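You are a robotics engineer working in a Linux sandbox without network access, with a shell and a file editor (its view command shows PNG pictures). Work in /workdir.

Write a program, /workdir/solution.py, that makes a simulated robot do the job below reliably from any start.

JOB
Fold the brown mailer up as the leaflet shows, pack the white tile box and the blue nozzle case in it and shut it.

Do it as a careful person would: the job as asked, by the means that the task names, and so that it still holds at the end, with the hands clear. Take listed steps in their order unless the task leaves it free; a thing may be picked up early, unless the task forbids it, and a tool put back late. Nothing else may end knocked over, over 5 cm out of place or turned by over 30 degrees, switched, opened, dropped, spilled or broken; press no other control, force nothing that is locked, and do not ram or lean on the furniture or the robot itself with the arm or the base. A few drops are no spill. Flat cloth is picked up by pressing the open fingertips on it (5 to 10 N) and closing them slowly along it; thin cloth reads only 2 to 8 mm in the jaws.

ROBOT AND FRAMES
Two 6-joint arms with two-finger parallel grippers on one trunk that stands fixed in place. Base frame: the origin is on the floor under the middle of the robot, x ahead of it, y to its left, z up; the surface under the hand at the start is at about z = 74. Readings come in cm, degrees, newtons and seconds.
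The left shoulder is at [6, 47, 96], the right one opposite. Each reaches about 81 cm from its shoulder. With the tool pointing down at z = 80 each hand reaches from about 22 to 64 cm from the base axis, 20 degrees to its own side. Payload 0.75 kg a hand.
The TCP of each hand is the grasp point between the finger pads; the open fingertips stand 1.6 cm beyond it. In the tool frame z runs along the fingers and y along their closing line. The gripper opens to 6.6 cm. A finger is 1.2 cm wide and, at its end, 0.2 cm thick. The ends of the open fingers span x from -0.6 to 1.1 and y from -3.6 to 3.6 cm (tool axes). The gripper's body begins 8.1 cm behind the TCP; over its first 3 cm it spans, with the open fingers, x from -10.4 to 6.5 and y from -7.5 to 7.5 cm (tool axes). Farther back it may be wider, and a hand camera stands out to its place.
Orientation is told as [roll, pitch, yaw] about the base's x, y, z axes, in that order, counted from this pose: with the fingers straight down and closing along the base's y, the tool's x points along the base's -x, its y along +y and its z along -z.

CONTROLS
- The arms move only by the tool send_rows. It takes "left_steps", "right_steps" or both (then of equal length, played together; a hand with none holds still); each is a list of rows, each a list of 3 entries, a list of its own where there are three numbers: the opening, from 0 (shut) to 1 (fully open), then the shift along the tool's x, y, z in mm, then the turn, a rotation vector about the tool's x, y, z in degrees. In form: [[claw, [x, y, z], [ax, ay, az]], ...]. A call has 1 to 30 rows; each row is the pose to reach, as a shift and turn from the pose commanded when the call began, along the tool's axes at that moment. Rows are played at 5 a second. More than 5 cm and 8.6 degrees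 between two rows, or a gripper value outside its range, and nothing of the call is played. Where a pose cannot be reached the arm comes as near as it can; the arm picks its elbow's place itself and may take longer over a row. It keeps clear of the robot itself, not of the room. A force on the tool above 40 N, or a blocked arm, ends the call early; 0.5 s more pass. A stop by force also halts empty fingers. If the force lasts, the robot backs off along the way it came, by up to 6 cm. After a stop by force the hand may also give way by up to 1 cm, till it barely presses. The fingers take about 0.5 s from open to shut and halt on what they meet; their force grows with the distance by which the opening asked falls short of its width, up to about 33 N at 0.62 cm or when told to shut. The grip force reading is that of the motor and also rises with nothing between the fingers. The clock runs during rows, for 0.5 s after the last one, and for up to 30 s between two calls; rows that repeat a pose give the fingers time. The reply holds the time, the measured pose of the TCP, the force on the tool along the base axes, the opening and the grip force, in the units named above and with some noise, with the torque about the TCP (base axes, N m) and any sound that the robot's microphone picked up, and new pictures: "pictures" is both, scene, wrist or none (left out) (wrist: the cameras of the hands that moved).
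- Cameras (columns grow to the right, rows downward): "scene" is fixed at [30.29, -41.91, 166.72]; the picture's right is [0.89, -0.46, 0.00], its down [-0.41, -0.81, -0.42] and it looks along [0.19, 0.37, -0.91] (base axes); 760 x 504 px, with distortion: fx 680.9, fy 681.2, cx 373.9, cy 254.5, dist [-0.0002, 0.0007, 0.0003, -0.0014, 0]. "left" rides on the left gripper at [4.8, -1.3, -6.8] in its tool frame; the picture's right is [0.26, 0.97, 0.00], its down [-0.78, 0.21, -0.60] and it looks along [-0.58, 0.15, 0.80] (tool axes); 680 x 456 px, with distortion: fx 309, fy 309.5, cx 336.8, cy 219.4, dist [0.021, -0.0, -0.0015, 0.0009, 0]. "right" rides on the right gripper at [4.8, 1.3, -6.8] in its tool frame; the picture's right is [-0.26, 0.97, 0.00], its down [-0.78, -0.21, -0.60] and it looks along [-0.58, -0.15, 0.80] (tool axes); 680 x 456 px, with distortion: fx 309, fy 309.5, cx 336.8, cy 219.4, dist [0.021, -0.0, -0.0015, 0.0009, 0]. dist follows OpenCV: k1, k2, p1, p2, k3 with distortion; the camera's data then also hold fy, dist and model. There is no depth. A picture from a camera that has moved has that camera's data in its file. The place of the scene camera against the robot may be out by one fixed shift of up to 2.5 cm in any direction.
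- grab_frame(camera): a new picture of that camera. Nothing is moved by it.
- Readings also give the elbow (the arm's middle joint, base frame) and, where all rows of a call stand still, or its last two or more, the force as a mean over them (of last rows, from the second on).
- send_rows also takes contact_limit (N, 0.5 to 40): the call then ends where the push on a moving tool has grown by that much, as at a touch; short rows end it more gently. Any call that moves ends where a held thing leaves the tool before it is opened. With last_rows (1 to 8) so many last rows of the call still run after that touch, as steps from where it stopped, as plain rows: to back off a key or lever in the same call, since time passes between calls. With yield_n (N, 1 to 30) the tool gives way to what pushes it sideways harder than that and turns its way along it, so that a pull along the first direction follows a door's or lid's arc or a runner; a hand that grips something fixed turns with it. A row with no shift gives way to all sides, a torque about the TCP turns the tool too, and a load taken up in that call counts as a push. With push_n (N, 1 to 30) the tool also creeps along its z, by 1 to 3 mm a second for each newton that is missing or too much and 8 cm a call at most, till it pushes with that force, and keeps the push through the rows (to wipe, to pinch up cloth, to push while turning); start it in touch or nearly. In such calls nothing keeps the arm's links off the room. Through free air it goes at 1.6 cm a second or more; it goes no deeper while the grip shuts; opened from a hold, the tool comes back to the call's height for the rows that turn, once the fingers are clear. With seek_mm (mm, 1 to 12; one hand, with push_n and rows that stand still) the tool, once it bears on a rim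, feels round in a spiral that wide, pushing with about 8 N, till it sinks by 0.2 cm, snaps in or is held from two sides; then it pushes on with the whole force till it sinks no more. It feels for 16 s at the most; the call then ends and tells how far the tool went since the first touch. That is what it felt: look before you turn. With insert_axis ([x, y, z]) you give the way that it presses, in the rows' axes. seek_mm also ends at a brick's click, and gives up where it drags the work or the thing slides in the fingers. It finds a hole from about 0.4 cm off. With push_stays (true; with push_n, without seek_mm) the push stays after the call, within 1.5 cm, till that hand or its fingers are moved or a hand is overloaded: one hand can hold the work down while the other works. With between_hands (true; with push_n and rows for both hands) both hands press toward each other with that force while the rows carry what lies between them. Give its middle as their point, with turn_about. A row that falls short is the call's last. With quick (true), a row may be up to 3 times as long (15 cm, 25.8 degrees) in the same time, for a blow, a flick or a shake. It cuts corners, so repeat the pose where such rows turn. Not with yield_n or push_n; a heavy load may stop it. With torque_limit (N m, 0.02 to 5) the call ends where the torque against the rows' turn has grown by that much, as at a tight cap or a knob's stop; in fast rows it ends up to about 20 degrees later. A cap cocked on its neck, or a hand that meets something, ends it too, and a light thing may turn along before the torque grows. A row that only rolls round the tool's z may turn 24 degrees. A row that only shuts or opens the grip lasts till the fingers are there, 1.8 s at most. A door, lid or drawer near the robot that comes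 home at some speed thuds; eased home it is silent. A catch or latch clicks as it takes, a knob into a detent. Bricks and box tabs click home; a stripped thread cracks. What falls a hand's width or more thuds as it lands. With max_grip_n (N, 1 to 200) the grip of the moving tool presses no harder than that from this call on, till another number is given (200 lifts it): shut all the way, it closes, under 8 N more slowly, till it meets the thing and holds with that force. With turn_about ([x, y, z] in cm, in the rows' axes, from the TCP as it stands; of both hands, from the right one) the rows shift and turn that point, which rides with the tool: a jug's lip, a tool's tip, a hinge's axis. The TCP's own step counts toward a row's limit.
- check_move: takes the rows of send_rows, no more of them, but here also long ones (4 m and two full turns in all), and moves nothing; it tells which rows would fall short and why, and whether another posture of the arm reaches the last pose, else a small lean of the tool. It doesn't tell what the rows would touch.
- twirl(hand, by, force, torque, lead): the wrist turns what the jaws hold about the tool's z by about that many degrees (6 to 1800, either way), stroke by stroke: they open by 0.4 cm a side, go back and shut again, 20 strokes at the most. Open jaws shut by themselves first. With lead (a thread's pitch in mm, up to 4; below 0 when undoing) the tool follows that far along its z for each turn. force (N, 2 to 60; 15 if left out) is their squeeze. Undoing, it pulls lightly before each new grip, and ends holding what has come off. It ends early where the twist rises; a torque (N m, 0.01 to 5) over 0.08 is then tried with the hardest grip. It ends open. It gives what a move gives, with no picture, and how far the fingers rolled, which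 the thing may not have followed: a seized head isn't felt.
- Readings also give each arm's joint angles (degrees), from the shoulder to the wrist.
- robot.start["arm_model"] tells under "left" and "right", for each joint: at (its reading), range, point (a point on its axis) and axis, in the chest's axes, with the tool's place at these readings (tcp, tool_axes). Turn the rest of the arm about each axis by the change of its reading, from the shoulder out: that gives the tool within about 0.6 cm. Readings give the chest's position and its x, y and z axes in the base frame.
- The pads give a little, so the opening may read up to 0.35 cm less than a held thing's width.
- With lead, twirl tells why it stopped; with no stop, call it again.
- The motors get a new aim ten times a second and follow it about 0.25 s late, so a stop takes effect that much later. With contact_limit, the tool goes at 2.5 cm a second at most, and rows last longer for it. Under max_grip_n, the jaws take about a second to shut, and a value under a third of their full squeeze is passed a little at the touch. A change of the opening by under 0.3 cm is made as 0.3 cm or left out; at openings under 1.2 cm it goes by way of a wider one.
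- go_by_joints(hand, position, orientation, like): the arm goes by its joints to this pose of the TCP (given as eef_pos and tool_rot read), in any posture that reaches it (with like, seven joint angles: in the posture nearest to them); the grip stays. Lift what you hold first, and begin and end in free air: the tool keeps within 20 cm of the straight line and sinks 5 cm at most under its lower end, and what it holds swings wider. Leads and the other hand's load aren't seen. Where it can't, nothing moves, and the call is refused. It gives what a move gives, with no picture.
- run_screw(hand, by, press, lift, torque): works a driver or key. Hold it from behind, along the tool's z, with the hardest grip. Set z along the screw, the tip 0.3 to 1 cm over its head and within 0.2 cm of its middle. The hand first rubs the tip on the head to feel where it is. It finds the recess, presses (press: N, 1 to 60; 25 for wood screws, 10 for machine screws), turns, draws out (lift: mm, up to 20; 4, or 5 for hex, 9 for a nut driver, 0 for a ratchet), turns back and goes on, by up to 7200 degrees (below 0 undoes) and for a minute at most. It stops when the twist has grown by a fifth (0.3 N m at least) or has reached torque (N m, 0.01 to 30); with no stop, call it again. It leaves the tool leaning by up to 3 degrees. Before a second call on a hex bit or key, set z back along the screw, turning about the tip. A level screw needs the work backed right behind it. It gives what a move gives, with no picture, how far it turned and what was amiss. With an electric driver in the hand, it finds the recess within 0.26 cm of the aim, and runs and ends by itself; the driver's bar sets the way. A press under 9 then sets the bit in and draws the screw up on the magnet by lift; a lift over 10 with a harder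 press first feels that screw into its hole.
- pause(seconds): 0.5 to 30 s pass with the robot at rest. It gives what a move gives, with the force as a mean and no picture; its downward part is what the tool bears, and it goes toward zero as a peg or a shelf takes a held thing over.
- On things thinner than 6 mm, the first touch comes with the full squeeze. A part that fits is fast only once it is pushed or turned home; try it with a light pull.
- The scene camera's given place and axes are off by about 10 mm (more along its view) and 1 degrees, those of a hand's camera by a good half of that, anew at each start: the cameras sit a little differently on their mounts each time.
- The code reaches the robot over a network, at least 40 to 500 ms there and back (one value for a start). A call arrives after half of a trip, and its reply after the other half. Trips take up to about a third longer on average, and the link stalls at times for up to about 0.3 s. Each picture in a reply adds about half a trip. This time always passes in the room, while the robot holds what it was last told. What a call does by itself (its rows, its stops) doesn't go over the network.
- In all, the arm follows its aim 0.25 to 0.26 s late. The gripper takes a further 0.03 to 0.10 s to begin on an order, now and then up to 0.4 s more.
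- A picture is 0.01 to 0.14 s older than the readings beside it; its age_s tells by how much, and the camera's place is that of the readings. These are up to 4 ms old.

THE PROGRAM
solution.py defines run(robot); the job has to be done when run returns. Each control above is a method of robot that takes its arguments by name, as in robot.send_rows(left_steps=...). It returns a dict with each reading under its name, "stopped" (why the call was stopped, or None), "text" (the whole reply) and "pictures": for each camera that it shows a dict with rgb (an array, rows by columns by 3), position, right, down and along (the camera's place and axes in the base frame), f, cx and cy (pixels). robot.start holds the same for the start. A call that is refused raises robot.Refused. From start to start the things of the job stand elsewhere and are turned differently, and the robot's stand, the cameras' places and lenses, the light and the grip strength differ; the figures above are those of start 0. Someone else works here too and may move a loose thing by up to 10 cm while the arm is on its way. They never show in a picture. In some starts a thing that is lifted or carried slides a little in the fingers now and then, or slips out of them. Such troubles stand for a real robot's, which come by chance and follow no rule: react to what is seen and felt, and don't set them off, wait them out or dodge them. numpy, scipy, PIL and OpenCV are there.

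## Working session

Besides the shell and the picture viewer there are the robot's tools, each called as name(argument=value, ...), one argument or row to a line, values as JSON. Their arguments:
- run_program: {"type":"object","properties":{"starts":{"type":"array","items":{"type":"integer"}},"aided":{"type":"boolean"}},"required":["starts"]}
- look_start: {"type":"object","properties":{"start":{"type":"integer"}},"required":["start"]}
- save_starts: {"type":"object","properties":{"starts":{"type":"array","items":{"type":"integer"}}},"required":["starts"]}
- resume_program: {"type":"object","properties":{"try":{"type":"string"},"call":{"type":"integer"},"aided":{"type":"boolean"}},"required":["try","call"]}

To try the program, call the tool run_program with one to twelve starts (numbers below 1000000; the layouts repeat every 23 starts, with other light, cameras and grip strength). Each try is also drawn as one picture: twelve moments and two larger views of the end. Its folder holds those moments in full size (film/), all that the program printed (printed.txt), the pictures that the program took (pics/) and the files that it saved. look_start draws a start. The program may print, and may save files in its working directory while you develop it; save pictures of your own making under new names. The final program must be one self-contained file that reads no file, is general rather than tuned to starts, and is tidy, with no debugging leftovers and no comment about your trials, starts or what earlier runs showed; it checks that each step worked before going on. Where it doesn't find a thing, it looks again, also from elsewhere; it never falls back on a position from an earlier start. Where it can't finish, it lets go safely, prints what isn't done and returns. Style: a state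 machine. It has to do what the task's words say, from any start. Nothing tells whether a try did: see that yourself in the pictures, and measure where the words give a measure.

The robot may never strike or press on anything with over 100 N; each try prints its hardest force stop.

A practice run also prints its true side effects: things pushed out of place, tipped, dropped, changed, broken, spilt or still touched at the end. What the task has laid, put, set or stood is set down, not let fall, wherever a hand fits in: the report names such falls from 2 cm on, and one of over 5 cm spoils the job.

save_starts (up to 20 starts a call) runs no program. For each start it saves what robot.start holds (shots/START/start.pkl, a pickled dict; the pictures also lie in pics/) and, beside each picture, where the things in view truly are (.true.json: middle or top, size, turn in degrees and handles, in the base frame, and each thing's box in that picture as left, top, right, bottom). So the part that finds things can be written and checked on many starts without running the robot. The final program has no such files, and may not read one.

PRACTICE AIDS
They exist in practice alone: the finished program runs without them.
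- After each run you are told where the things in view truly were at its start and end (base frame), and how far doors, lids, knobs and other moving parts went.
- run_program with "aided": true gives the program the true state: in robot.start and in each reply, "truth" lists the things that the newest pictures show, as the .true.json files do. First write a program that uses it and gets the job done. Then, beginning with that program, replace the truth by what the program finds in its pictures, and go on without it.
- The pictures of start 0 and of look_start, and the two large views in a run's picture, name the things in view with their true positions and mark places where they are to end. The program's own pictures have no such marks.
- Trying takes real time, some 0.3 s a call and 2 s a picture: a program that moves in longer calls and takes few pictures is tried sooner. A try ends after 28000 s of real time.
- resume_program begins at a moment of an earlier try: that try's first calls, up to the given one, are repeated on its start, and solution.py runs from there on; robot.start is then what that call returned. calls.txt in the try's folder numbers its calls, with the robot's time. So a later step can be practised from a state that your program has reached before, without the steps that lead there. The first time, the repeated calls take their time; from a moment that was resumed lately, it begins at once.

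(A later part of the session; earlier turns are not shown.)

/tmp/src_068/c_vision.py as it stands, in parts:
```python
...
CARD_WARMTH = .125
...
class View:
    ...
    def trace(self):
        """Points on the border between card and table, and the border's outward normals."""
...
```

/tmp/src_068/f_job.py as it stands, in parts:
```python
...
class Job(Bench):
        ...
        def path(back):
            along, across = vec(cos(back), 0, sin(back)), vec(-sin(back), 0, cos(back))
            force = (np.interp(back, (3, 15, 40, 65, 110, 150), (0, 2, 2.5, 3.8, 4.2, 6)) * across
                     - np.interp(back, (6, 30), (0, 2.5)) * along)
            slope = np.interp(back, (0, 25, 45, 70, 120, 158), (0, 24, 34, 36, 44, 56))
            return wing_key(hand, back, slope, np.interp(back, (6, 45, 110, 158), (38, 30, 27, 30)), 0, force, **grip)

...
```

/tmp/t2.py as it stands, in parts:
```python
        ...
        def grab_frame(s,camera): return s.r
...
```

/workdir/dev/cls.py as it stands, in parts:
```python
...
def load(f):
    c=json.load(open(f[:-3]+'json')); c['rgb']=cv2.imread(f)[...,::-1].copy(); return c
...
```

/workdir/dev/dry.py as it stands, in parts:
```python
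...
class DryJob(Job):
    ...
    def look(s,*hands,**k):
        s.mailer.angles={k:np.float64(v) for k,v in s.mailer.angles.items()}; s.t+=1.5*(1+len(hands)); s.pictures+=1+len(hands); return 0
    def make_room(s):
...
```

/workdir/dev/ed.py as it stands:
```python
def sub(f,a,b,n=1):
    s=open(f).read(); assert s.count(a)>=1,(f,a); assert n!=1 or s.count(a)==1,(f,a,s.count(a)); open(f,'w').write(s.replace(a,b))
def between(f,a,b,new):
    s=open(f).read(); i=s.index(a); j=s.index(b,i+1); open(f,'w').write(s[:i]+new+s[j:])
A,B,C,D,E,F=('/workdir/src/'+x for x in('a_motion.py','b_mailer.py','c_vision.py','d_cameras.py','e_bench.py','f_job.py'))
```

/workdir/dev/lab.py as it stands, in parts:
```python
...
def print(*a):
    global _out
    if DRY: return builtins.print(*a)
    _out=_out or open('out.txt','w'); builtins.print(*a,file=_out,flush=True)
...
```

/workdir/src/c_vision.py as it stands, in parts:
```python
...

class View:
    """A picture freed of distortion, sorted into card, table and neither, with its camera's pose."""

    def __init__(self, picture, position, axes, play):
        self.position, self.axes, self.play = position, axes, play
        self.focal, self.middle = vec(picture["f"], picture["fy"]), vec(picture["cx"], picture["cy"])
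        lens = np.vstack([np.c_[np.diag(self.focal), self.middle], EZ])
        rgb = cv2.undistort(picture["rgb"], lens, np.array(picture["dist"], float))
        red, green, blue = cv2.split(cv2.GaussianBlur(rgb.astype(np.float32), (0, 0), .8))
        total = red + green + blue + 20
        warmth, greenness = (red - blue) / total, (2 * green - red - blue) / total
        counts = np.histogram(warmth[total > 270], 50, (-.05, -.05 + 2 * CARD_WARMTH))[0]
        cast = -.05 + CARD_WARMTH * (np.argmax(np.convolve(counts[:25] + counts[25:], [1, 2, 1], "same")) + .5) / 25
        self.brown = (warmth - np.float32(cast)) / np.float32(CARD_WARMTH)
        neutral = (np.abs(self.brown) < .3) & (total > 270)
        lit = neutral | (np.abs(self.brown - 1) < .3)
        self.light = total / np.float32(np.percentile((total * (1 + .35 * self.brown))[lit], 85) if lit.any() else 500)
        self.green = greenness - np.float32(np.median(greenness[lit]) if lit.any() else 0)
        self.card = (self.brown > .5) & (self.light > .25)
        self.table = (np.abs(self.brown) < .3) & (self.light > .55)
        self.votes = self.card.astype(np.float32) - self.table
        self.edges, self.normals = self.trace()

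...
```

```bash
cd /workdir && cat > /tmp/cast.py <<'E'
import glob,cv2,numpy as np
np.set_printoptions(precision=3,suppress=True,linewidth=200)
seen={}
for d in sorted(glob.glob('runs/0[5-7]*')):
    if len(glob.glob(d+'/pics/*left.png'))>20: seen[d.split('start')[1]]=d
rows=[]
for s,d in seen.items():
    o=f'{s:4}'
    for cam in('scene','left','right'):
        P=sorted(glob.glob(d+f'/pics/*{cam}.png')); P=P[1::max(1,len(P)//12)]; H=0; est=[]; br=[]
        for f in P:
            b,g,r=cv2.split(cv2.GaussianBlur(cv2.imread(f).astype(np.float32),(0,0),.8)); t=r+g+b+20; w=(r-b)/t
            h=np.convolve(np.histogram(w[t>270],90,(-.15,.3))[0],[1,2,1],'same'); H=H+h
            est.append(-.15+.005*(np.argmax(h[:65]+.9*h[25:])+.5)); br.append(np.percentile(t,80))
        k=np.argmax(H[:65]+.9*H[25:]); k2=k+15+np.argmax(H[k+15:])
        o+=f' | {-.15+.005*(k+.5):6.3f} d{.005*(k2-k):.3f} [{min(est):6.3f} {max(est):6.3f}] b{np.median(br):.0f}'
    print(o)
E
python3 /tmp/cast.py
```

```text
0    |  0.038 d0.125 [ 0.038  0.038] b571 |  0.043 d0.125 [ 0.043  0.048] b507 |  0.048 d0.125 [ 0.048  0.048] b476
11   |  0.043 d0.120 [ 0.038  0.043] b557 |  0.023 d0.120 [ 0.018  0.023] b500 |  0.023 d0.125 [ 0.023  0.027] b521
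1    |  0.018 d0.125 [ 0.018  0.018] b492 |  0.048 d0.125 [ 0.043  0.048] b480 | -0.003 d0.125 [-0.007 -0.003] b460
15   |  0.018 d0.125 [ 0.018  0.018] b497 |  0.008 d0.125 [ 0.008  0.008] b458 |  0.027 d0.125 [ 0.023  0.027] b437
2    |  0.038 d0.125 [ 0.033  0.038] b436 |  0.008 d0.125 [ 0.003  0.008] b439 |  0.048 d0.125 [ 0.048  0.053] b439
3    |  0.008 d0.125 [ 0.008  0.008] b522 |  0.018 d0.125 [ 0.018  0.018] b506 |  0.048 d0.120 [ 0.043  0.048] b529
4    |  0.043 d0.125 [ 0.043  0.043] b524 |  0.058 d0.130 [ 0.058  0.062] b506 |  0.027 d0.125 [ 0.027  0.033] b524
5    |  0.008 d0.125 [ 0.008  0.008] b543 |  0.027 d0.125 [ 0.027  0.033] b513 |  0.043 d0.125 [ 0.043  0.043] b536
8    |  0.058 d0.125 [ 0.058  0.058] b456 |  0.062 d0.125 [ 0.062  0.068] b457 |  0.043 d0.125 [ 0.043  0.048] b518
9    |  0.023 d0.125 [ 0.023  0.023] b541 |  0.008 d0.130 [ 0.008  0.013] b492 |  0.033 d0.125 [ 0.033  0.033] b532
10   | -0.003 d0.125 [-0.003  0.003] b532 |  0.003 d0.125 [ 0.003  0.008] b505 |  0.043 d0.125 [ 0.043  0.048] b488
13   |  0.023 d0.125 [ 0.023  0.027] b473 |  0.027 d0.125 [ 0.023  0.027] b452 |  0.048 d0.125 [ 0.043  0.048] b481
14   |  0.023 d0.125 [ 0.023  0.023] b477 | -0.032 d0.120 [-0.037 -0.032] b447 |  0.018 d0.125 [ 0.013  0.018] b452
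20   |  0.043 d0.130 [ 0.043  0.048] b442 |  0.027 d0.125 [ 0.027  0.033] b461 |  0.033 d0.125 [ 0.033  0.033] b458
21   |  0.043 d0.130 [ 0.043  0.048] b473 |  0.027 d0.125 [ 0.027  0.027] b486 |  0.038 d0.125 [ 0.038  0.038] b475
7    |  0.038 d0.125 [ 0.038  0.038] b523 |  0.062 d0.125 [ 0.058  0.062] b445 |  0.027 d0.125 [ 0.023  0.033] b443
12   |  0.018 d0.125 [ 0.018  0.018] b503 |  0.018 d0.125 [ 0.018  0.018] b450 | -0.003 d0.125 [-0.007 -0.003] b433
16   |  0.008 d0.125 [ 0.008  0.013] b538 | -0.017 d0.125 [-0.017 -0.012] b492 | -0.007 d0.125 [-0.007 -0.003] b504
17   |  0.038 d0.125 [ 0.038  0.038] b449 |  0.043 d0.125 [ 0.043  0.043] b450 |  0.027 d0.125 [ 0.027  0.033] b467
18   |  0.018 d0.125 [ 0.018  0.018] b576 |  0.062 d0.125 [ 0.058  0.062] b392 |  0.048 d0.125 [ 0.048  0.048] b490
6    |  0.023 d0.130 [ 0.023  0.023] b473 |  0.038 d0.125 [ 0.038  0.038] b477 |  0.033 d0.125 [ 0.033  0.038] b465
26   |  0.018 d0.120 [ 0.018  0.018] b521 |  0.018 d0.125 [ 0.018  0.023] b591 |  0.038 d0.120 [ 0.033  0.038] b499
27   |  0.038 d0.130 [ 0.038  0.038] b537 |  0.038 d0.130 [ 0.038  0.038] b483 |  0.033 d0.125 [ 0.033  0.033] b442
28   |  0.008 d0.125 [ 0.008  0.008] b596 | -0.012 d0.125 [-0.012 -0.007] b589 |  0.003 d0.120 [-0.003  0.003] b514
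31   |  0.053 d0.125 [ 0.048  0.053] b490 |  0.062 d0.125 [ 0.058  0.068] b428 |  0.038 d0.125 [ 0.038  0.038] b453
33   |  0.027 d0.125 [ 0.027  0.033] b511 |  0.033 d0.125 [ 0.033  0.033] b431 |  0.018 d0.125 [ 0.013  0.018] b489
34   |  0.013 d0.125 [ 0.013  0.013] b466 |  0.013 d0.120 [ 0.008  0.013] b480 |  0.013 d0.125 [ 0.013  0.013] b506
36   |  0.033 d0.120 [ 0.033  0.033] b532 |  0.033 d0.125 [ 0.033  0.038] b511 |  0.018 d0.120 [ 0.018  0.018] b559
37   |  0.023 d0.125 [ 0.018  0.023] b539 |  0.038 d0.125 [ 0.038  0.038] b492 |  0.043 d0.125 [ 0.043  0.043] b467
38   |  0.013 d0.125 [ 0.013  0.013] b475 |  0.008 d0.125 [ 0.008  0.008] b467 |  0.008 d0.125 [ 0.008  0.008] b458
42   |  0.043 d0.120 [ 0.043  0.043] b607 |  0.013 d0.120 [ 0.008  0.013] b532 |  0.003 d0.125 [ 0.003  0.008] b548
44   |  0.008 d0.125 [ 0.008  0.008] b482 | -0.007 d0.125 [-0.007 -0.007] b482 | -0.003 d0.125 [-0.007 -0.003] b427
45   |  0.023 d0.130 [ 0.023  0.023] b493 |  0.023 d0.125 [ 0.023  0.023] b430 |  0.027 d0.125 [ 0.023  0.027] b420
100  |  0.043 d0.125 [ 0.038  0.043] b462 |  0.023 d0.125 [ 0.023  0.027] b490 |  0.033 d0.125 [ 0.033  0.033] b549
101  |  0.038 d0.125 [ 0.038  0.038] b527 |  0.033 d0.125 [ 0.033  0.033] b497 |  0.008 d0.125 [ 0.008  0.013] b448
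102  | -0.003 d0.120 [-0.003 -0.003] b500 |  0.013 d0.125 [ 0.013  0.018] b503 | -0.007 d0.125 [-0.007 -0.003] b554
103  | -0.007 d0.125 [-0.007 -0.007] b500 |  0.018 d0.120 [ 0.013  0.018] b525 | -0.007 d0.125 [-0.007 -0.003] b545
104  |  0.027 d0.120 [ 0.027  0.027] b575 |  0.018 d0.120 [ 0.018  0.023] b525 |  0.008 d0.125 [ 0.008  0.013] b502
105  |  0.023 d0.125 [ 0.023  0.023] b489 |  0.043 d0.125 [ 0.043  0.048] b477 |  0.027 d0.130 [ 0.027  0.033] b511
106  |  0.027 d0.125 [ 0.027  0.027] b456 |  0.038 d0.125 [ 0.038  0.038] b512 |  0.018 d0.125 [ 0.018  0.023] b537
107  |  0.013 d0.125 [ 0.013  0.013] b474 |  0.068 d0.125 [ 0.068  0.068] b528 |  0.068 d0.125 [ 0.062  0.068] b559
108  |  0.033 d0.125 [ 0.033  0.033] b513 |  0.048 d0.130 [ 0.048  0.053] b450 |  0.033 d0.125 [ 0.033  0.033] b453
109  |  0.048 d0.130 [ 0.048  0.053] b486 |  0.048 d0.125 [ 0.048  0.048] b441 |  0.068 d0.125 [ 0.062  0.068] b434
110  |  0.033 d0.125 [ 0.033  0.033] b544 |  0.027 d0.120 [ 0.023  0.027] b548 |  0.018 d0.125 [ 0.018  0.023] b491
111  |  0.018 d0.125 [ 0.018  0.018] b464 |  0.018 d0.125 [ 0.013  0.018] b421 |  0.008 d0.125 [ 0.003  0.008] b485
112  |  0.027 d0.130 [ 0.027  0.033] b533 |  0.023 d0.125 [ 0.018  0.023] b475 |  0.048 d0.125 [ 0.048  0.053] b456
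113  |  0.043 d0.125 [ 0.043  0.043] b475 |  0.092 d0.120 [ 0.088  0.092] b374 |  0.038 d0.125 [ 0.033  0.038] b400
114  |  0.027 d0.125 [ 0.027  0.027] b589 |  0.048 d0.125 [ 0.048  0.048] b465 |  0.038 d0.125 [ 0.038  0.043] b463
115  |  0.023 d0.125 [ 0.023  0.023] b524 |  0.048 d0.125 [ 0.043  0.048] b472 |  0.073 d0.130 [ 0.073  0.078] b420
116  |  0.038 d0.125 [ 0.033  0.038] b409 |  0.023 d0.125 [ 0.023  0.027] b445 |  0.038 d0.125 [ 0.038  0.043] b448
117  |  0.053 d0.125 [ 0.053  0.053] b518 |  0.048 d0.125 [ 0.048  0.053] b559 |  0.033 d0.125 [ 0.033  0.033] b487
118  |  0.053 d0.125 [ 0.048  0.053] b435 |  0.043 d0.125 [ 0.043  0.043] b473 |  0.078 d0.125 [ 0.073  0.078] b438
119  |  0.038 d0.130 [ 0.038  0.038] b560 |  0.062 d0.125 [ 0.062  0.062] b427 |  0.027 d0.130 [ 0.027  0.027] b439
120  |  0.023 d0.130 [ 0.023  0.023] b449 |  0.008 d0.125 [ 0.008  0.008] b483 |  0.033 d0.125 [ 0.027  0.033] b489
121  |  0.038 d0.125 [ 0.038  0.038] b518 |  0.043 d0.125 [ 0.043  0.048] b474 |  0.038 d0.130 [ 0.038  0.043] b423
122  |  0.013 d0.130 [ 0.013  0.013] b461 |  0.018 d0.125 [ 0.018  0.018] b434 |  0.033 d0.125 [ 0.027  0.033] b488
130  |  0.068 d0.125 [ 0.068  0.068] b473 |  0.048 d0.125 [ 0.048  0.048] b504 |  0.068 d0.130 [ 0.068  0.073] b462
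```

```bash
cd /workdir && python3 - <<'E'
import sys; sys.path.insert(0,'dev')
from ed import *
sub(C,'''        counts = np.histogram(warmth[total > 270], 50, (-.05, -.05 + 2 * CARD_WARMTH))[0]
        cast = -.05 + CARD_WARMTH * (np.argmax(np.convolve(counts[:25] + counts[25:], [1, 2, 1], "same")) + .5) / 25
        self.brown = (warmth - np.float32(cast)) / np.float32(CARD_WARMTH)
        neutral = (np.abs(self.brown) < .3) & (total > 270)
''','''        bright = total > .52 * np.percentile(total, 90)
        self.brown = (warmth - np.float32(colour_cast(warmth[bright]))) / np.float32(CARD_WARMTH)
        neutral = (np.abs(self.brown) < .3) & bright
''')
sub(C,'''class View:
''','''def colour_cast(warmth):
    """How warm the grey table looks in a picture. The card's peak lies a fixed step above the table's."""
    counts, bounds = np.histogram(warmth, 75, (-.1, -.1 + 3 * CARD_WARMTH))
    counts = np.convolve(counts, [1, 2, 1], "same")
    peak = np.argmax(counts[:50] + .9 * counts[25:])
    return bounds[peak:peak + 2].mean()


class View:
''')
E
cat > /tmp/sq.py <<'E'
import sys; sys.path.insert(0,'/workdir/dev')
import lab; lab.DRY=True
from lab import *
for d in sorted(glob.glob('runs/0[5-7]*/ck_*_FRONT.pkl')):
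    try: g=pickle.load(open(d,'rb'))
    except Exception as e: continue
    o={}
    for s in g.cameras.sightings:
        S=np.linalg.inv(s.weight.T@s.weight); o.setdefault(s.camera,[]).append(np.sqrt(np.trace(S[:3,:3])))
    print(d.split('/')[1],{k:(len(v),round(np.median(v),2),round(max(v),2)) for k,v in o.items()})
E
python3 /tmp/sq.py | sed 's/np.float64//g' | tail -32
cat > solution.py <<'E'
import sys; sys.path.insert(0,'/workdir/dev')
from lab import *
def run(robot):
    for c in('scene','left','right'):
        r=robot.grab_frame(camera=c)
        for t in r['truth']: print(c,t['name'],t.get('centre'),t.get('yaw'),t.get('tilt'),t.get('now'))
E
```

```text
057_start2 {'scene': (2, (1.15), (1.19)), 'left': (12, (0.17), (0.5)), 'right': (14, (0.17), (0.35))}
057_start20 {'scene': (2, (1.17), (1.31)), 'left': (14, (0.18), (0.29)), 'right': (14, (0.19), (0.31))}
057_start21 {'scene': (2, (0.9), (1.07)), 'left': (12, (0.17), (0.32)), 'right': (14, (0.17), (0.23))}
057_start7 {'scene': (2, (0.99), (1.12)), 'left': (14, (0.17), (0.22)), 'right': (14, (0.16), (0.22))}
057_start8 {'scene': (2, (1.27), (1.33)), 'left': (14, (0.17), (0.22)), 'right': (14, (0.17), (0.24))}
057_start9 {'scene': (2, (1.08), (1.11)), 'left': (12, (0.14), (0.23)), 'right': (14, (0.16), (0.3))}
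058_start0 {'scene': (2, (0.9), (1.01)), 'left': (12, (0.17), (0.23)), 'right': (14, (0.15), (0.29))}
058_start1 {'scene': (2, (1.42), (1.63)), 'left': (14, (0.18), (0.26)), 'right': (14, (0.19), (0.29))}
058_start12 {'scene': (2, (0.94), (1.04)), 'left': (13, (0.15), (0.2)), 'right': (14, (0.16), (0.25))}
058_start15 {'scene': (2, (1.61), (1.63)), 'left': (14, (0.2), (0.31)), 'right': (14, (0.18), (0.38))}
058_start16 {'scene': (2, (1.49), (1.65)), 'left': (13, (0.16), (0.22)), 'right': (14, (0.16), (0.23))}
058_start17 {'scene': (2, (0.98), (1.02)), 'left': (14, (0.16), (0.23)), 'right': (14, (0.15), (0.22))}
058_start18 {'scene': (2, (1.05), (1.24)), 'left': (12, (0.16), (0.22)), 'right': (14, (0.17), (0.27))}
058_start2 {'scene': (2, (1.19), (1.24)), 'left': (12, (0.17), (0.35)), 'right': (14, (0.18), (0.31))}
058_start21 {'scene': (2, (0.88), (0.96)), 'left': (12, (0.16), (0.42)), 'right': (14, (0.16), (0.21))}
058_start6 {'scene': (2, (1.51), (1.6)), 'left': (14, (0.16), (0.28)), 'right': (14, (0.17), (0.22))}
058_start7 {'scene': (2, (0.94), (1.12)), 'left': (14, (0.17), (0.21)), 'right': (14, (0.16), (0.25))}
058_start9 {'scene': (2, (1.05), (1.05)), 'left': (12, (0.14), (0.21)), 'right': (14, (0.15), (0.35))}
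061_start26 {'scene': (2, (1.33), (1.56)), 'left': (14, (0.17), (0.21)), 'right': (14, (0.17), (0.23))}
061_start27 {'scene': (2, (1.39), (1.66)), 'left': (12, (0.17), (0.23)), 'right': (14, (0.16), (0.21))}
061_start28 {'scene': (2, (1.03), (1.06)), 'left': (14, (0.16), (0.24)), 'right': (13, (0.17), (0.27))}
061_start31 {'scene': (2, (0.83), (0.96)), 'left': (14, (0.17), (0.21)), 'right': (14, (0.18), (0.27))}
061_start33 {'scene': (2, (0.62), (0.79)), 'left': (14, (0.16), (0.21)), 'right': (14, (0.16), (0.21))}
061_start34 {'scene': (2, (1.05), (1.09)), 'left': (14, (0.16), (0.21)), 'right': (14, (0.15), (0.34))}
061_start36 {'scene': (2, (1.21), (1.22)), 'left': (14, (0.18), (0.25)), 'right': (14, (0.16), (0.24))}
061_start37 {'scene': (2, (0.81), (0.82)), 'left': (14, (0.16), (0.24)), 'right': (14, (0.17), (0.25))}
061_start38 {'scene': (2, (1.61), (1.74)), 'left': (13, (0.19), (0.29)), 'right': (14, (0.19), (0.42))}
061_start42 {'scene': (2, (0.98), (1.06)), 'left': (13, (0.16), (0.22)), 'right': (14, (0.17), (0.21))}
061_start44 {'scene': (2, (1.32), (1.42)), 'left': (12, (0.15), (0.24)), 'right': (14, (0.17), (0.23))}
061_start45 {'scene': (2, (1.26), (1.42)), 'left': (11, (0.16), (0.28)), 'right': (14, (0.16), (0.21))}
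070_start113 {'scene': (2, (1.11), (1.15)), 'left': (12, (5.2), (5.2)), 'right': (14, (0.16), (0.24))}
070_start119 {'scene': (2, (1.13), (1.32)), 'left': (12, (0.15), (0.21)), 'right': (14, (0.16), (0.27))}
```

resume_program(
  try="069_start119",
  call=445,
  aided=true,
)

```text
start 119: the program ran to its end; ended at 783 s after 3 calls; force stops 1, the hardest at 40 N; side effects: lab mailer lid is still touched; picture: runs/072_start119/film.png
truly, at the start (base frame, cm): brown mailer middle [38.1, -17.0, 74.1], turned -98.0 degrees; white tile box middle [50.1, 10.6, 74.8], turned -98.0 degrees; brown mailer inside top [38.5, -17.1, 74.3], turned -98.0 degrees; blue nozzle case middle [51.2, -37.6, 74.9], turned -77.0 degrees; brown mailer right inner wall middle [35.5, -34.9, 74.1], turned to -0.0 degrees (shut 90.0, open 0.0); brown mailer right wall top middle [35.9, -31.6, 74.1], turned to -0.0 degrees (shut 90.0, open 0.0); brown mailer right outer wall middle [36.4, -28.3, 74.1], turned to -0.0 degrees (shut 90.0, open 0.0); brown mailer right back ear middle [44.1, -28.0, 74.1], turned to 0.0 degrees (shut 90.0, open 0.0); brown mailer left inner wall middle [40.8, 0.9, 74.1], turned to -0.0 degrees (shut 90.0, open 0.0); brown mailer left wall top middle [40.3, -2.4, 74.1], turned to -0.0 degrees (shut 90.0, open 0.0); brown mailer left front ear middle [32.2, -6.0, 74.1], turned to -0.0 degrees (shut 90.0, open 0.0); brown mailer left outer wall middle [39.8, -5.7, 74.1], turned to -0.0 degrees (shut 90.0, open 0.0); brown mailer right lid wing middle [51.8, -28.6, 74.1], turned to 0.0 degrees (shut 90.0, open 0.0); brown mailer right front ear middle [29.2, -25.8, 74.1], turned to -0.0 degrees (shut 90.0, open 0.0); brown mailer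 left back ear middle [47.1, -8.2, 74.1], turned to 0.0 degrees (shut 90.0, open 0.0); brown mailer back wall middle [45.8, -18.2, 74.1], turned to -0.0 degrees (shut 90.0, open 0.0)
truly, at the end (base frame, cm): brown mailer middle [37.2, 0.2, 74.1], turned -91.0 degrees; white tile box middle [37.6, 4.8, 75.1], turned -9.0 degrees; blue nozzle case middle [37.2, -2.4, 75.2], turned 178.0 degrees; brown mailer back wall middle [41.8, 0.1, 77.2], turned to 90.8 degrees (shut 90.0, open 0.0); brown mailer lid middle [41.0, 0.1, 84.7], turned to 8.8 degrees (shut 90.0, open 0.0); brown mailer right back ear middle [39.7, -7.9, 77.0], turned to 89.4 degrees (shut 90.0, open 0.0); brown mailer right inner wall middle [37.1, -7.5, 77.2], turned to 84.6 degrees (shut 90.0, open 0.0); brown mailer right lid wing middle [38.8, -7.0, 84.3], turned to 90.9 degrees (shut 90.0, open 0.0); brown mailer right wall top middle [37.1, -7.9, 80.2], turned to 94.7 degrees (shut 90.0, open 0.0); brown mailer right outer wall middle [37.1, -8.2, 77.2], turned to 89.6 degrees (shut 90.0, open 0.0); brown mailer left lid wing middle [39.0, 7.2, 84.3], turned to 93.1 degrees (shut 90.0, open 0.0); brown mailer left inner wall middle [37.3, 7.8, 77.3], turned to 94.3 degrees (shut 90.0, open 0.0); brown mailer front wall middle [32.5, 0.2, 77.2], turned to 89.5 degrees (shut 90.0, open 0.0); brown mailer left wall top middle [37.3, 8.2, 80.3], turned to 85.0 degrees (shut 90.0, open 0.0); brown mailer right front ear middle [34.5, -7.8, 77.1], turned to 89.4 degrees (shut 90.0, open 0.0); brown mailer left outer wall middle [37.3, 8.5, 77.2], turned to 89.6 degrees (shut 90.0, open 0.0)
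truly, parts that move: brown mailer right inner wall turns from 90 (shut) to 0 (open) degrees: -0 at the start, -0 to 117.6 on the way, 84.6 at the end; brown mailer right wall top turns from 90 (shut) to 0 (open) degrees: -0 at the start, -0 to 99.4 on the way, 94.7 at the end; brown mailer right outer wall turns from 90 (shut) to 0 (open) degrees: -0 at the start, -0 to 90.5 on the way, 89.6 at the end; brown mailer right back ear turns from 90 (shut) to 0 (open) degrees: 0 at the start, -18.2 to 172 on the way, 89.4 at the end; brown mailer left inner wall turns from 90 (shut) to 0 (open) degrees: -0 at the start, -0 to 117.5 on the way, 94.3 at the end; brown mailer left wall top turns from 90 (shut) to 0 (open) degrees: -0 at the start, -0 to 99 on the way, 85 at the end; brown mailer left front ear turns from 90 (shut) to 0 (open) degrees: -0 at the start, -0 to 172 on the way, 89.4 at the end; brown mailer left outer wall turns from 90 (shut) to 0 (open) degrees: -0 at the start, -0 to 90.5 on the way, 89.6 at the end
```

```bash
cd /workdir && ls runs/069_start119/pics | grep png | sed -n '115,170p' | tr '\n' ' '
```

```text
431_scene.png 438_scene.png 439_left.png 447_scene.png 448_left.png 456_scene.png 457_left.png 466_scene.png 467_right.png 469_scene.png 476_scene.png 477_left.png 503_scene.png 504_left.png 505_right.png 511_scene.png 512_left.png 513_right.png 522_scene.png 523_left.png 524_right.png 530_scene.png 531_left.png 532_right.png 541_scene.png 542_left.png 543_right.png 549_scene.png 550_left.png 551_right.png 560_scene.png 561_left.png 562_right.png 568_scene.png 569_left.png 570_right.png 579_scene.png 580_left.png 581_right.png 587_scene.png 588_left.png 589_right.png 
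```

```bash
cd /workdir && N=$(ls runs/069_start119/pics | grep png | sed -n '88,114p' | sed 's/.png//' | tr '\n' ' '); echo $N; python3 - <<'E'
import cv2,glob,numpy as np
P=sorted(glob.glob('/workdir/runs/069_start119/pics/*.png'))[87:114]
ims=[]
for f in P:
    im=cv2.resize(cv2.imread(f),(340,228)); cv2.putText(im,f.split('/')[-1][:-4],(2,14),0,.5,(0,255,255),1); ims.append(im)
while len(ims)%5: ims.append(0*ims[0])
cv2.imwrite('/tmp/a.png',np.vstack([np.hstack(ims[i:i+5]) for i in range(0,len(ims),5)]))
E
```

```text
361_scene 362_left 363_left 365_right 367_right 368_scene 371_scene 372_left 373_right 375_right 377_right 382_right 386_scene 387_left 389_scene 390_left 391_right 401_scene 402_right 403_right 405_scene 410_scene 411_right 419_scene 420_right 428_scene 429_right
```

View /tmp/a.png

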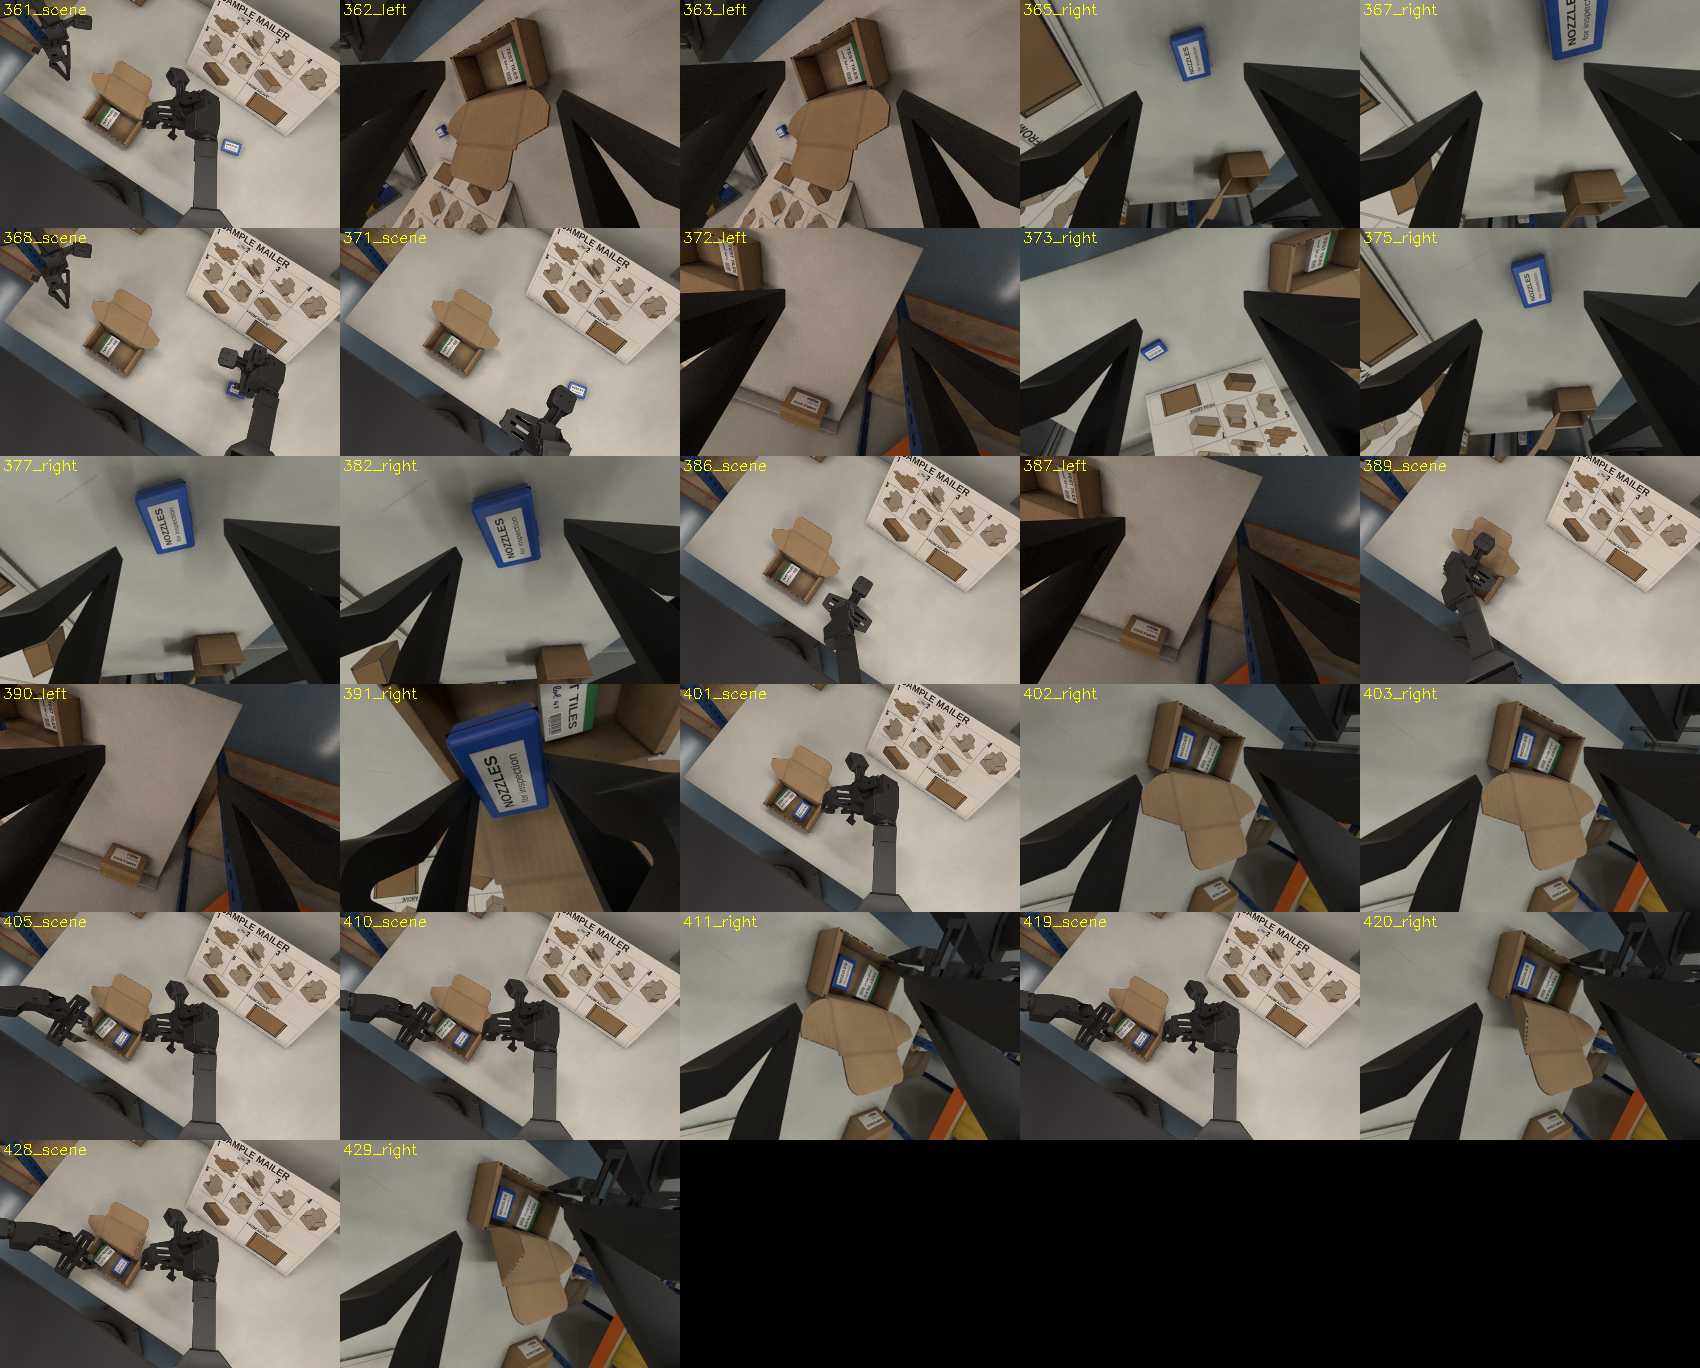

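```bash
cd /workdir && sed -n 345,382p runs/069_start119/calls.txt | tr '\n' ';'; echo; awk '/^== PACK_TILES/,/^== RIGHT_WING/' runs/070_start119/out.txt | cut -c1-200; ls runs/070_start119/*.pkl | tr '\n' ' '
```

```text
345 586.1 s grab_frame;346 587.6 s send_rows;347 588.8 s send_rows;348 590.0 s send_rows;349 591.1 s send_rows;350 591.4 s grab_frame;351 593.4 s send_rows;352 596.2 s send_rows;353 600.6 s send_rows;354 600.8 s grab_frame;355 601.2 s grab_frame;356 605.5 s send_rows;357 605.7 s grab_frame;358 606.1 s grab_frame;359 607.7 s grab_frame;360 608.8 s send_rows;361 610.0 s send_rows;362 611.1 s send_rows;363 612.3 s send_rows;364 614.1 s send_rows;365 615.6 s send_rows;366 617.6 s send_rows;367 619.6 s send_rows;368 622.4 s send_rows;369 622.7 s grab_frame;370 623.1 s grab_frame;371 624.8 s grab_frame;372 628.1 s send_rows;373 628.4 s grab_frame;374 632.3 s send_rows;375 633.7 s send_rows;376 634.9 s send_rows;377 635.9 s send_rows;378 636.1 s grab_frame;379 636.5 s grab_frame;380 640.2 s send_rows;381 642.5 s send_rows;382 644.1 s send_rows;
== PACK_TILES #279 492s 02:37 lI=98? lP=82 B=89? F=91? L=-45 lW=17
 #280 495s pick:278<carry_in:603 |l[16.7 33.8 11.7] d[-0.3  0.2 -0.3] F[13 -5 -2] w6.58 |err[-0.2  0.1] -0 lI=98? lP=82 B=89 F=91 L=-45 lW=17
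SPOT #281 p70-70 pick:280<carry_in:603 tile box [56.21 32.2  74.  ] 155 err[-0.39 -0.  ] -0
 #282 498s pick:286<carry_in:603 |l[18.8 33.   5.8] d[-0.  -0.  -0.3] F[ 2 -1  5] w6.58 |err[-0.2  0.1] -0 lI=98 lP=82 B=89 F=91 L=-45 lW=17
SPOT #283 p71-71 pick:280<carry_in:603 tile box [56.19 32.18 74.  ] 155 err[-0.41 -0.02] 0
 #284 499s pick:286<carry_in:603 |l[19.5 32.5  3.4] d[-0.2 -0.1 -0.2] F[ 1 -1  4] w6.58 |err[-0.2  0.1] -0 lI=98 lP=82 B=89 F=91 L=-45 lW=17
 #285 501s pick:288<carry_in:603 |l[19.9 32.4  3.6] d[ 0.2 -0.2  0. ] F[ 5 -1 -5] w6.58 |err[-0.2  0.1] -0 lI=98 lP=82 B=89 F=91 L=-45 lW=17
 #286 502s pick:288<carry_in:603 |l[19.3 32.8  3.2] d[-0.4  0.1 -0.3] F[14 -3 -7] w6.58 |err[-0.2  0.1] -0 lI=98 lP=82 B=89 F=91 L=-45 lW=17
 #287 503s pick:288<carry_in:603 |l[19.6 32.7  3.7] d[-0.   0.   0.1] F[ 6 -2 -5] w6.58 |err[-0.2  0.1] -0 lI=98 lP=82 B=89 F=91 L=-45 lW=17
SPOT #288 p72-72 pick:280<carry_in:603 tile box [56.23 32.16 74.  ] 155 err[-0.37 -0.04] 0
 #289 505s pick:286<carry_in:603 |l[20.8 32.   0.6] d[-0.1 -0.1  0.1] F[-7  3  4] w6.58 |err[-0.2  0.1] -0 lI=98 lP=82 B=89 F=91 L=-45 lW=17
 #290 508s pick:292<carry_in:603 |l[20.8 31.8  0.5] d[-0.  -0.2  0.1] F[-11   4   3] w4.45 |err[-0.2  0.1] -0 lI=98 lP=82 B=89 F=91 L=-45 lW=17
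 #291 512s carry_in:610<pack:591 |l[ 0.4 22.   2.8] d[-0.1 -0.   0.2] F[ 7 -7 -7] w4.45 |err[-0.2  0.1] -0 lI=98 lP=82 B=89 F=91? L=-45 lW=17
LOOK #293 p73 carry_in:612<pack:591 r err[-0.3  0.1] -0 mis[0, 0] F=91 B=89/89 L=-45/-45 lW=17/17 lP=90/82! lI=90/98! (0.3s)
 #294 516s carry_in:613<pack:591 |l[0.8 2.5 9. ] d[-0.   0.   0.4] F[-7 13  0] w4.45 |err[-0.3  0.1] -0 lI=98 lP=82 B=89 F=91 L=-45 lW=17
LOOK #296 p75 carry_in:614<pack:591 r err[-0.3  0.1] -0 mis[5, 19] F=91/91 B=89/89 L=-45/-45 lW=17/17 lP=90/82! lI=90/98! (0.8s)
SPOT #297 p77-77 set_down:314<carry_in:615 tile box [36.92  1.94 82.48] 2 err[-0.28 -0.06] 0
 #298 519s set_down:317<carry_in:615 |l[0.9 2.5 8.9] d[0.  0.  0.3] F[-7 14  1] w4.45 |err[-0.3  0.1] -0 lI=98 lP=82 B=89 F=91 L=-45 lW=17
 #299 520s set_down:318<carry_in:615 |l[0.8 2.5 8.3] d[-0.   0.1 -0.3] F[-4  6  2] w4.45 |err[-0.3  0.1] -0 lI=98 lP=82 B=89 F=91 L=-45 lW=17
 #300 522s set_down:318<carry_in:615 |l[0.9 2.4 8.4] d[ 0.1 -0.  -0.2] F[ 2 -3 -6] w4.45 |err[-0.3  0.1] -0 lI=98 lP=82 B=89 F=91 L=-45 lW=17
 #301 523s set_down:318<carry_in:615 |l[0.9 2.5 8.6] d[0.  0.1 0.1] F[ 3 -6 -7] w4.45 |err[-0.3  0.1] -0 lI=98 lP=82 B=89 F=91 L=-45 lW=17
 #302 525s set_down:319<carry_in:615 |l[0.9 2.4 2.3] d[ 0.  -0.   0.1] F[0 0 3] w4.45 |err[-0.3  0.1] -0 lI=98 lP=82 B=89 F=91 L=-45 lW=17
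 #303 526s set_down:320<carry_in:615 |l[1.  2.6 0.9] d[0.1 0.1 0.1] F[0 1 3] w4.45 |err[-0.3  0.1] -0 lI=98 lP=82 B=89 F=91 L=-45 lW=17
 #304 528s set_down:322<carry_in:615 |l[1.1 2.5 0.9] d[ 0.2 -0.   0.1] F[0 0 3] w5.25 |err[-0.2 -0.2] 1 lI=98 lP=82 B=89 F=91 L=-45 lW=17
 #305 530s set_down:324<carry_in:615 |l[ 1.1  2.5 11.7] d[ 0.2 -0.  -0. ] F[ 1 -2 -6] w5.25 |err[-0.2 -0.2] 1 lI=98 lP=82 B=89 F=91 L=-45 lW=17
 #306 532s inspect:135<pack:597 |l[ 3.1 14.  18.9] d[ 0.1  0.1 -0.2] F[12 -8 -3] w6.6 |err[-0.2 -0.2] 1 lI=98 lP=82 B=89? F=91? L=-45 lW=17
LOOK #308 p78 inspect:136<pack:597 l err[-0.3  0.1] -0 mis[27, 26] F=91 B=89 L=-46/-45 lW=16/17 lP=90/82! lI=90/98! (1.4s)
SPOT #309 p80-80 pack:598 tile box [37.11  2.21 74.28] 2 err[-0.19  0.01] 1
== PACK_NOZZLES #309 532s 02:38 lI=98 lP=82 B=89? F=91? L=-45 lW=17
 #310 538s pick:278<carry_in:603 |r[ 14.5 -41.2  11.6] d[-0.3  0.1 -0.5] F[14  0 -2] w6.58 |err[-0.3  0.1] -0 lI=98 lP=82 B=89 F=91 L=-45 lW=17
SPOT #311 p81-81 pick:280<carry_in:603 nozzle case [ 50.98 -37.56  74.  ] 103 err[-0.22  0.04] 0
 #312 540s pick:286<carry_in:603 |r[ 14.1 -38.9   6.1] d[-0.2  0.3 -0. ] F[2 0 4] w6.58 |err[-0.3  0.1] -0 lI=98 lP=82 B=89 F=91 L=-45 lW=17
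SPOT #314 p82-83 pick:280<carry_in:603 nozzle case NONE
 #315 543s pick:282<carry_in:603 |r[ 14.  -38.9  11.9] d[-0.3  0.3 -0.1] F[ 2  0 -6] w6.58 |err[-0.3  0.1] -0 lI=98 lP=82 B=89 F=91 L=-45 lW=17
 #316 546s stand_back:139<find:225 |l[-8.1 32.7 26.2] d[-0.1  0.2  0.2] F[ 5 -3  1] w6.6 |r[ -9.  -31.6  26.1] d[-0.  -0.   0.1] F[7 3 1] w6.58 |err[-0.3  0.1] -0 lI=98 lP=82 B=89? F=91 L=-45 lW=17
FIND #317 p84-84 nozzle case [ 48.31 -46.25  74.  ] 101 err[-0.19  0.05] 0
 #318 550s pick:278<carry_in:603 |r[ 11.6 -50.1  11.9] d[-0.2 -0.2 -0.2] F[-10   1   1] w6.58 |err[-0.3  0.1] -0 lI=98 lP=82 B=89 F=91 L=-45 lW=17
SPOT #319 p85-85 pick:280<carry_in:603 nozzle case [ 48.28 -46.32  74.  ] 101 err[-0.22 -0.02] -0
 #320 553s pick:286<carry_in:603 |r[ 11.1 -47.6   5.9] d[-0.3  0.3 -0.2] F[2 0 4] w6.58 |err[-0.3  0.1] -0 lI=98 lP=82 B=89? F=91 L=-45 lW=17
SPOT #321 p86-86 pick:280<carry_in:603 nozzle case [ 48.27 -46.31  74.  ] 101 err[-0.23 -0.01] 0
 #322 555s pick:286<carry_in:603 |r[ 11.1 -46.5   3.5] d[-0.1  0.5 -0.1] F[2 0 3] w6.58 |err[-0.3  0.1] -0 lI=98 lP=82 B=89? F=91? L=-45 lW=17
 #323 556s pick:288<carry_in:603 |r[ 11.7 -46.8   3.8] d[0.4 0.2 0.2] F[ 0  1 -6] w6.58 |err[-0.3  0.1] -0 lI=98 lP=82 B=89? F=91 L=-45 lW=17
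 #324 557s pick:288<carry_in:603 |r[ 11.2 -46.9   3.5] d[-0.1  0.1 -0.1] F[11 -2 -5] w6.58 |err[-0.3  0.1] -0 lI=98 lP=82 B=89? F=91 L=-45 lW=17
 #325 558s pick:288<carry_in:603 |r[ 11.3 -47.1   3.8] d[ 0.1 -0.1  0.2] F[-1  0 -5] w6.58 |err[-0.3  0.1] -0 lI=98 lP=82 B=89? F=91 L=-45 lW=17
SPOT #326 p87-87 pick:280<carry_in:603 nozzle case [ 48.28 -46.32  74.  ] 101 err[-0.22 -0.02] 0
 #327 561s pick:286<carry_in:603 |r[ 10.8 -45.8   0.4] d[-0.2 -0.  -0.1] F[2 0 5] w6.58 |err[-0.3  0.1] -0 lI=98 lP=82 B=89? F=91? L=-45 lW=17
 #328 563s pick:292<carry_in:603 |r[ 10.7 -45.7   0.2] d[-0.3  0.1 -0.3] F[ 1 -1  3] w3.95 |err[-0.3  0.1] -0 lI=98 lP=82 B=89? F=91? L=-45 lW=17
 #329 568s carry_in:610<pack:591 |r[  0.8 -22.3   2.7] d[ 0.4 -0.3  0.1] F[-6 -6  2] w3.95 |err[-0.3  0.1] -0 lI=98 lP=82 B=89 F=91 L=-45 lW=17?
LOOK #331 p88 carry_in:612<pack:591 l err[-0.3  0.1] -0 mis[27, 39] F=91/91 B=89/89 L=-45/-45 lW=16 lP=90/82! lI=90/98! (1.3s)
 #332 573s carry_in:613<pack:591 |r[ 1.1 -3.1  8.4] d[ 0.2 -0.2 -0.2] F[ -7 -12  -1] w3.95 |err[-0.3  0.1] -0 lI=98 lP=82 B=89 F=91 L=-45 lW=17?
LOOK #334 p90 carry_in:614<pack:591 l err[-0.3  0.1] -0 mis[1, 36] F=90/91 B=89/89 L=-45/-45 lW=17 lP=90/82! lI=90/98! (0.8s)
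SPOT #335 p92-92 set_down:314<carry_in:615 nozzle case [37.27 -3.45 81.91] 180 err[-0.03 -0.05] 0
 #336 576s set_down:317<carry_in:615 |r[ 1.  -3.1  8.4] d[ 0.3 -0.2 -0.2] F[-4 -6 -1] w3.95 |err[-0.3  0.1] -0 lI=98 lP=82 B=89 F=91 L=-45 lW=17?
 #337 578s set_down:318<carry_in:615 |r[ 0.8 -3.   8.3] d[ 0.  -0.1 -0.3] F[ 6  8 -5] w3.95 |err[-0.3  0.1] -0 lI=98 lP=82 B=89 F=91 L=-45 lW=17?
 #338 579s set_down:318<carry_in:615 |r[ 0.7 -2.9  8.4] d[ 0.  -0.  -0.2] F[11 15 -4] w3.95 |err[-0.3  0.1] -0 lI=98 lP=82 B=89 F=91 L=-45 lW=17?
 #339 580s set_down:318<carry_in:615 |r[ 0.7 -3.   8.5] d[ 0.  -0.1 -0. ] F[ 8 12 -6] w3.95 |err[-0.3  0.1] -0 lI=98 lP=82 B=89 F=91 L=-45 lW=17?
 #340 582s set_down:319<carry_in:615 |r[ 0.7 -2.8  2.6] d[-0.   0.1  0.4] F[0 2 3] w3.95 |err[-0.3  0.1] -0 lI=98 lP=82 B=89 F=91 L=-45 lW=17?
 #341 583s set_down:320<carry_in:615 |r[ 0.7 -2.8  1. ] d[-0.   0.1  0.3] F[0 1 3] w3.95 |err[-0.3  0.1] -0 lI=98 lP=82 B=89 F=91 L=-45 lW=17?
 #342 585s set_down:322<carry_in:615 |r[ 0.7 -2.8  1. ] d[-0.   0.1  0.3] F[-6 -9  1] w4.73 |err[-0.2  0.2] -0 lI=98 lP=82 B=89 F=91 L=-45 lW=17?
 #343 587s set_down:324<carry_in:615 |r[ 0.6 -3.  11.9] d[-0.1 -0.1  0.1] F[ 1  2 -6] w4.73 |err[-0.2  0.3] -0 lI=98? lP=82 B=89 F=91 L=-45 lW=17
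 #344 590s inspect:135<pack:597 |r[  2.8 -14.3  18.9] d[-0.1 -0.2 -0.2] F[13  6 -3] w6.6 |err[-0.2  0.3] -0 lI=98? lP=82 B=89 F=91 L=-45 lW=17
LOOK #346 p93 inspect:136<pack:597 r err[-0.3  0.1] 1 mis[35, 31] F=91/91 B=89/89 L=-45/-45 lW=18/17 lP=90/82! lI=90/98! (1.4s)
SPOT #347 p95-95 pack:598 nozzle case [36.66 -3.23 74.28] 2 err[-0.24  0.07] -0
== RIGHT_WING #347 590s 02:40 lI=98 lP=82 B=89 F=91 L=-45 lW=17
runs/070_start119/ck_0_SURVEY.pkl runs/070_start119/ck_117_BACK.pkl runs/070_start119/ck_146_RIGHT_EARS.pkl runs/070_start119/ck_162_LEFT_EARS.pkl runs/070_start119/ck_180_LEFT_SIDE.pkl runs/070_start119/ck_203_SQUARE.pkl runs/070_start119/ck_228_RIGHT_SIDE.pkl runs/070_start119/ck_262_SEAT.pkl runs/070_start119/ck_279_PACK_TILES.pkl runs/070_start119/ck_29_CLEAR.pkl runs/070_start119/ck_309_PACK_NOZZLES.pkl runs/070_start119/ck_347_RIGHT_WING.pkl runs/070_start119/ck_373_LEFT_WING.pkl runs/070_start119/ck_401_TUCK.pkl runs/070_start119/ck_421_SHUT.pkl runs/070_start119/ck_451_DONE.pkl runs/070_start119/ck_51_CENTRE.pkl runs/070_start119/ck_64_CALIBRATE.pkl runs/070_start119/ck_89_FRONT.pkl runs/070_start119/records.pkl 
```

```bash
cd /workdir && grep -h '^LOOK' runs/05[78]_*/out.txt runs/061_*/out.txt | grep -o 'mis\[[0-9]*' | cut -c5- | sort -n | uniq -c | tail -12 | tr '\n' ';'; cat > solution.py <<'E'
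import sys; sys.path.insert(0,'/workdir/dev')
from lab import *
def run(robot):
    def show(tag):
        T={}
        for c in('scene','left','right'):
            r=robot.grab_frame(camera=c); T.update({t['name']:t for t in r['truth']})
        print(tag,[(n,T[n]['centre'],T[n]['yaw']) for n in('white tile box','blue nozzle case','brown mailer') if n in T])
    print(robot.start['right_eef_pos'],robot.start['right_gripper_width'])
    show('start')
    r=robot.send_rows(right_steps=[[.712,[0,0,0],[0,0,0]]]*3); print(r['right_eef_pos'],r['right_gripper_width']); show('opened')
E
```

```text
     21 28;     15 29;     11 30;     12 31;     16 32;     29 33;     15 34;     33 35;     23 36;      3 37;      1 38;      1 250;
```

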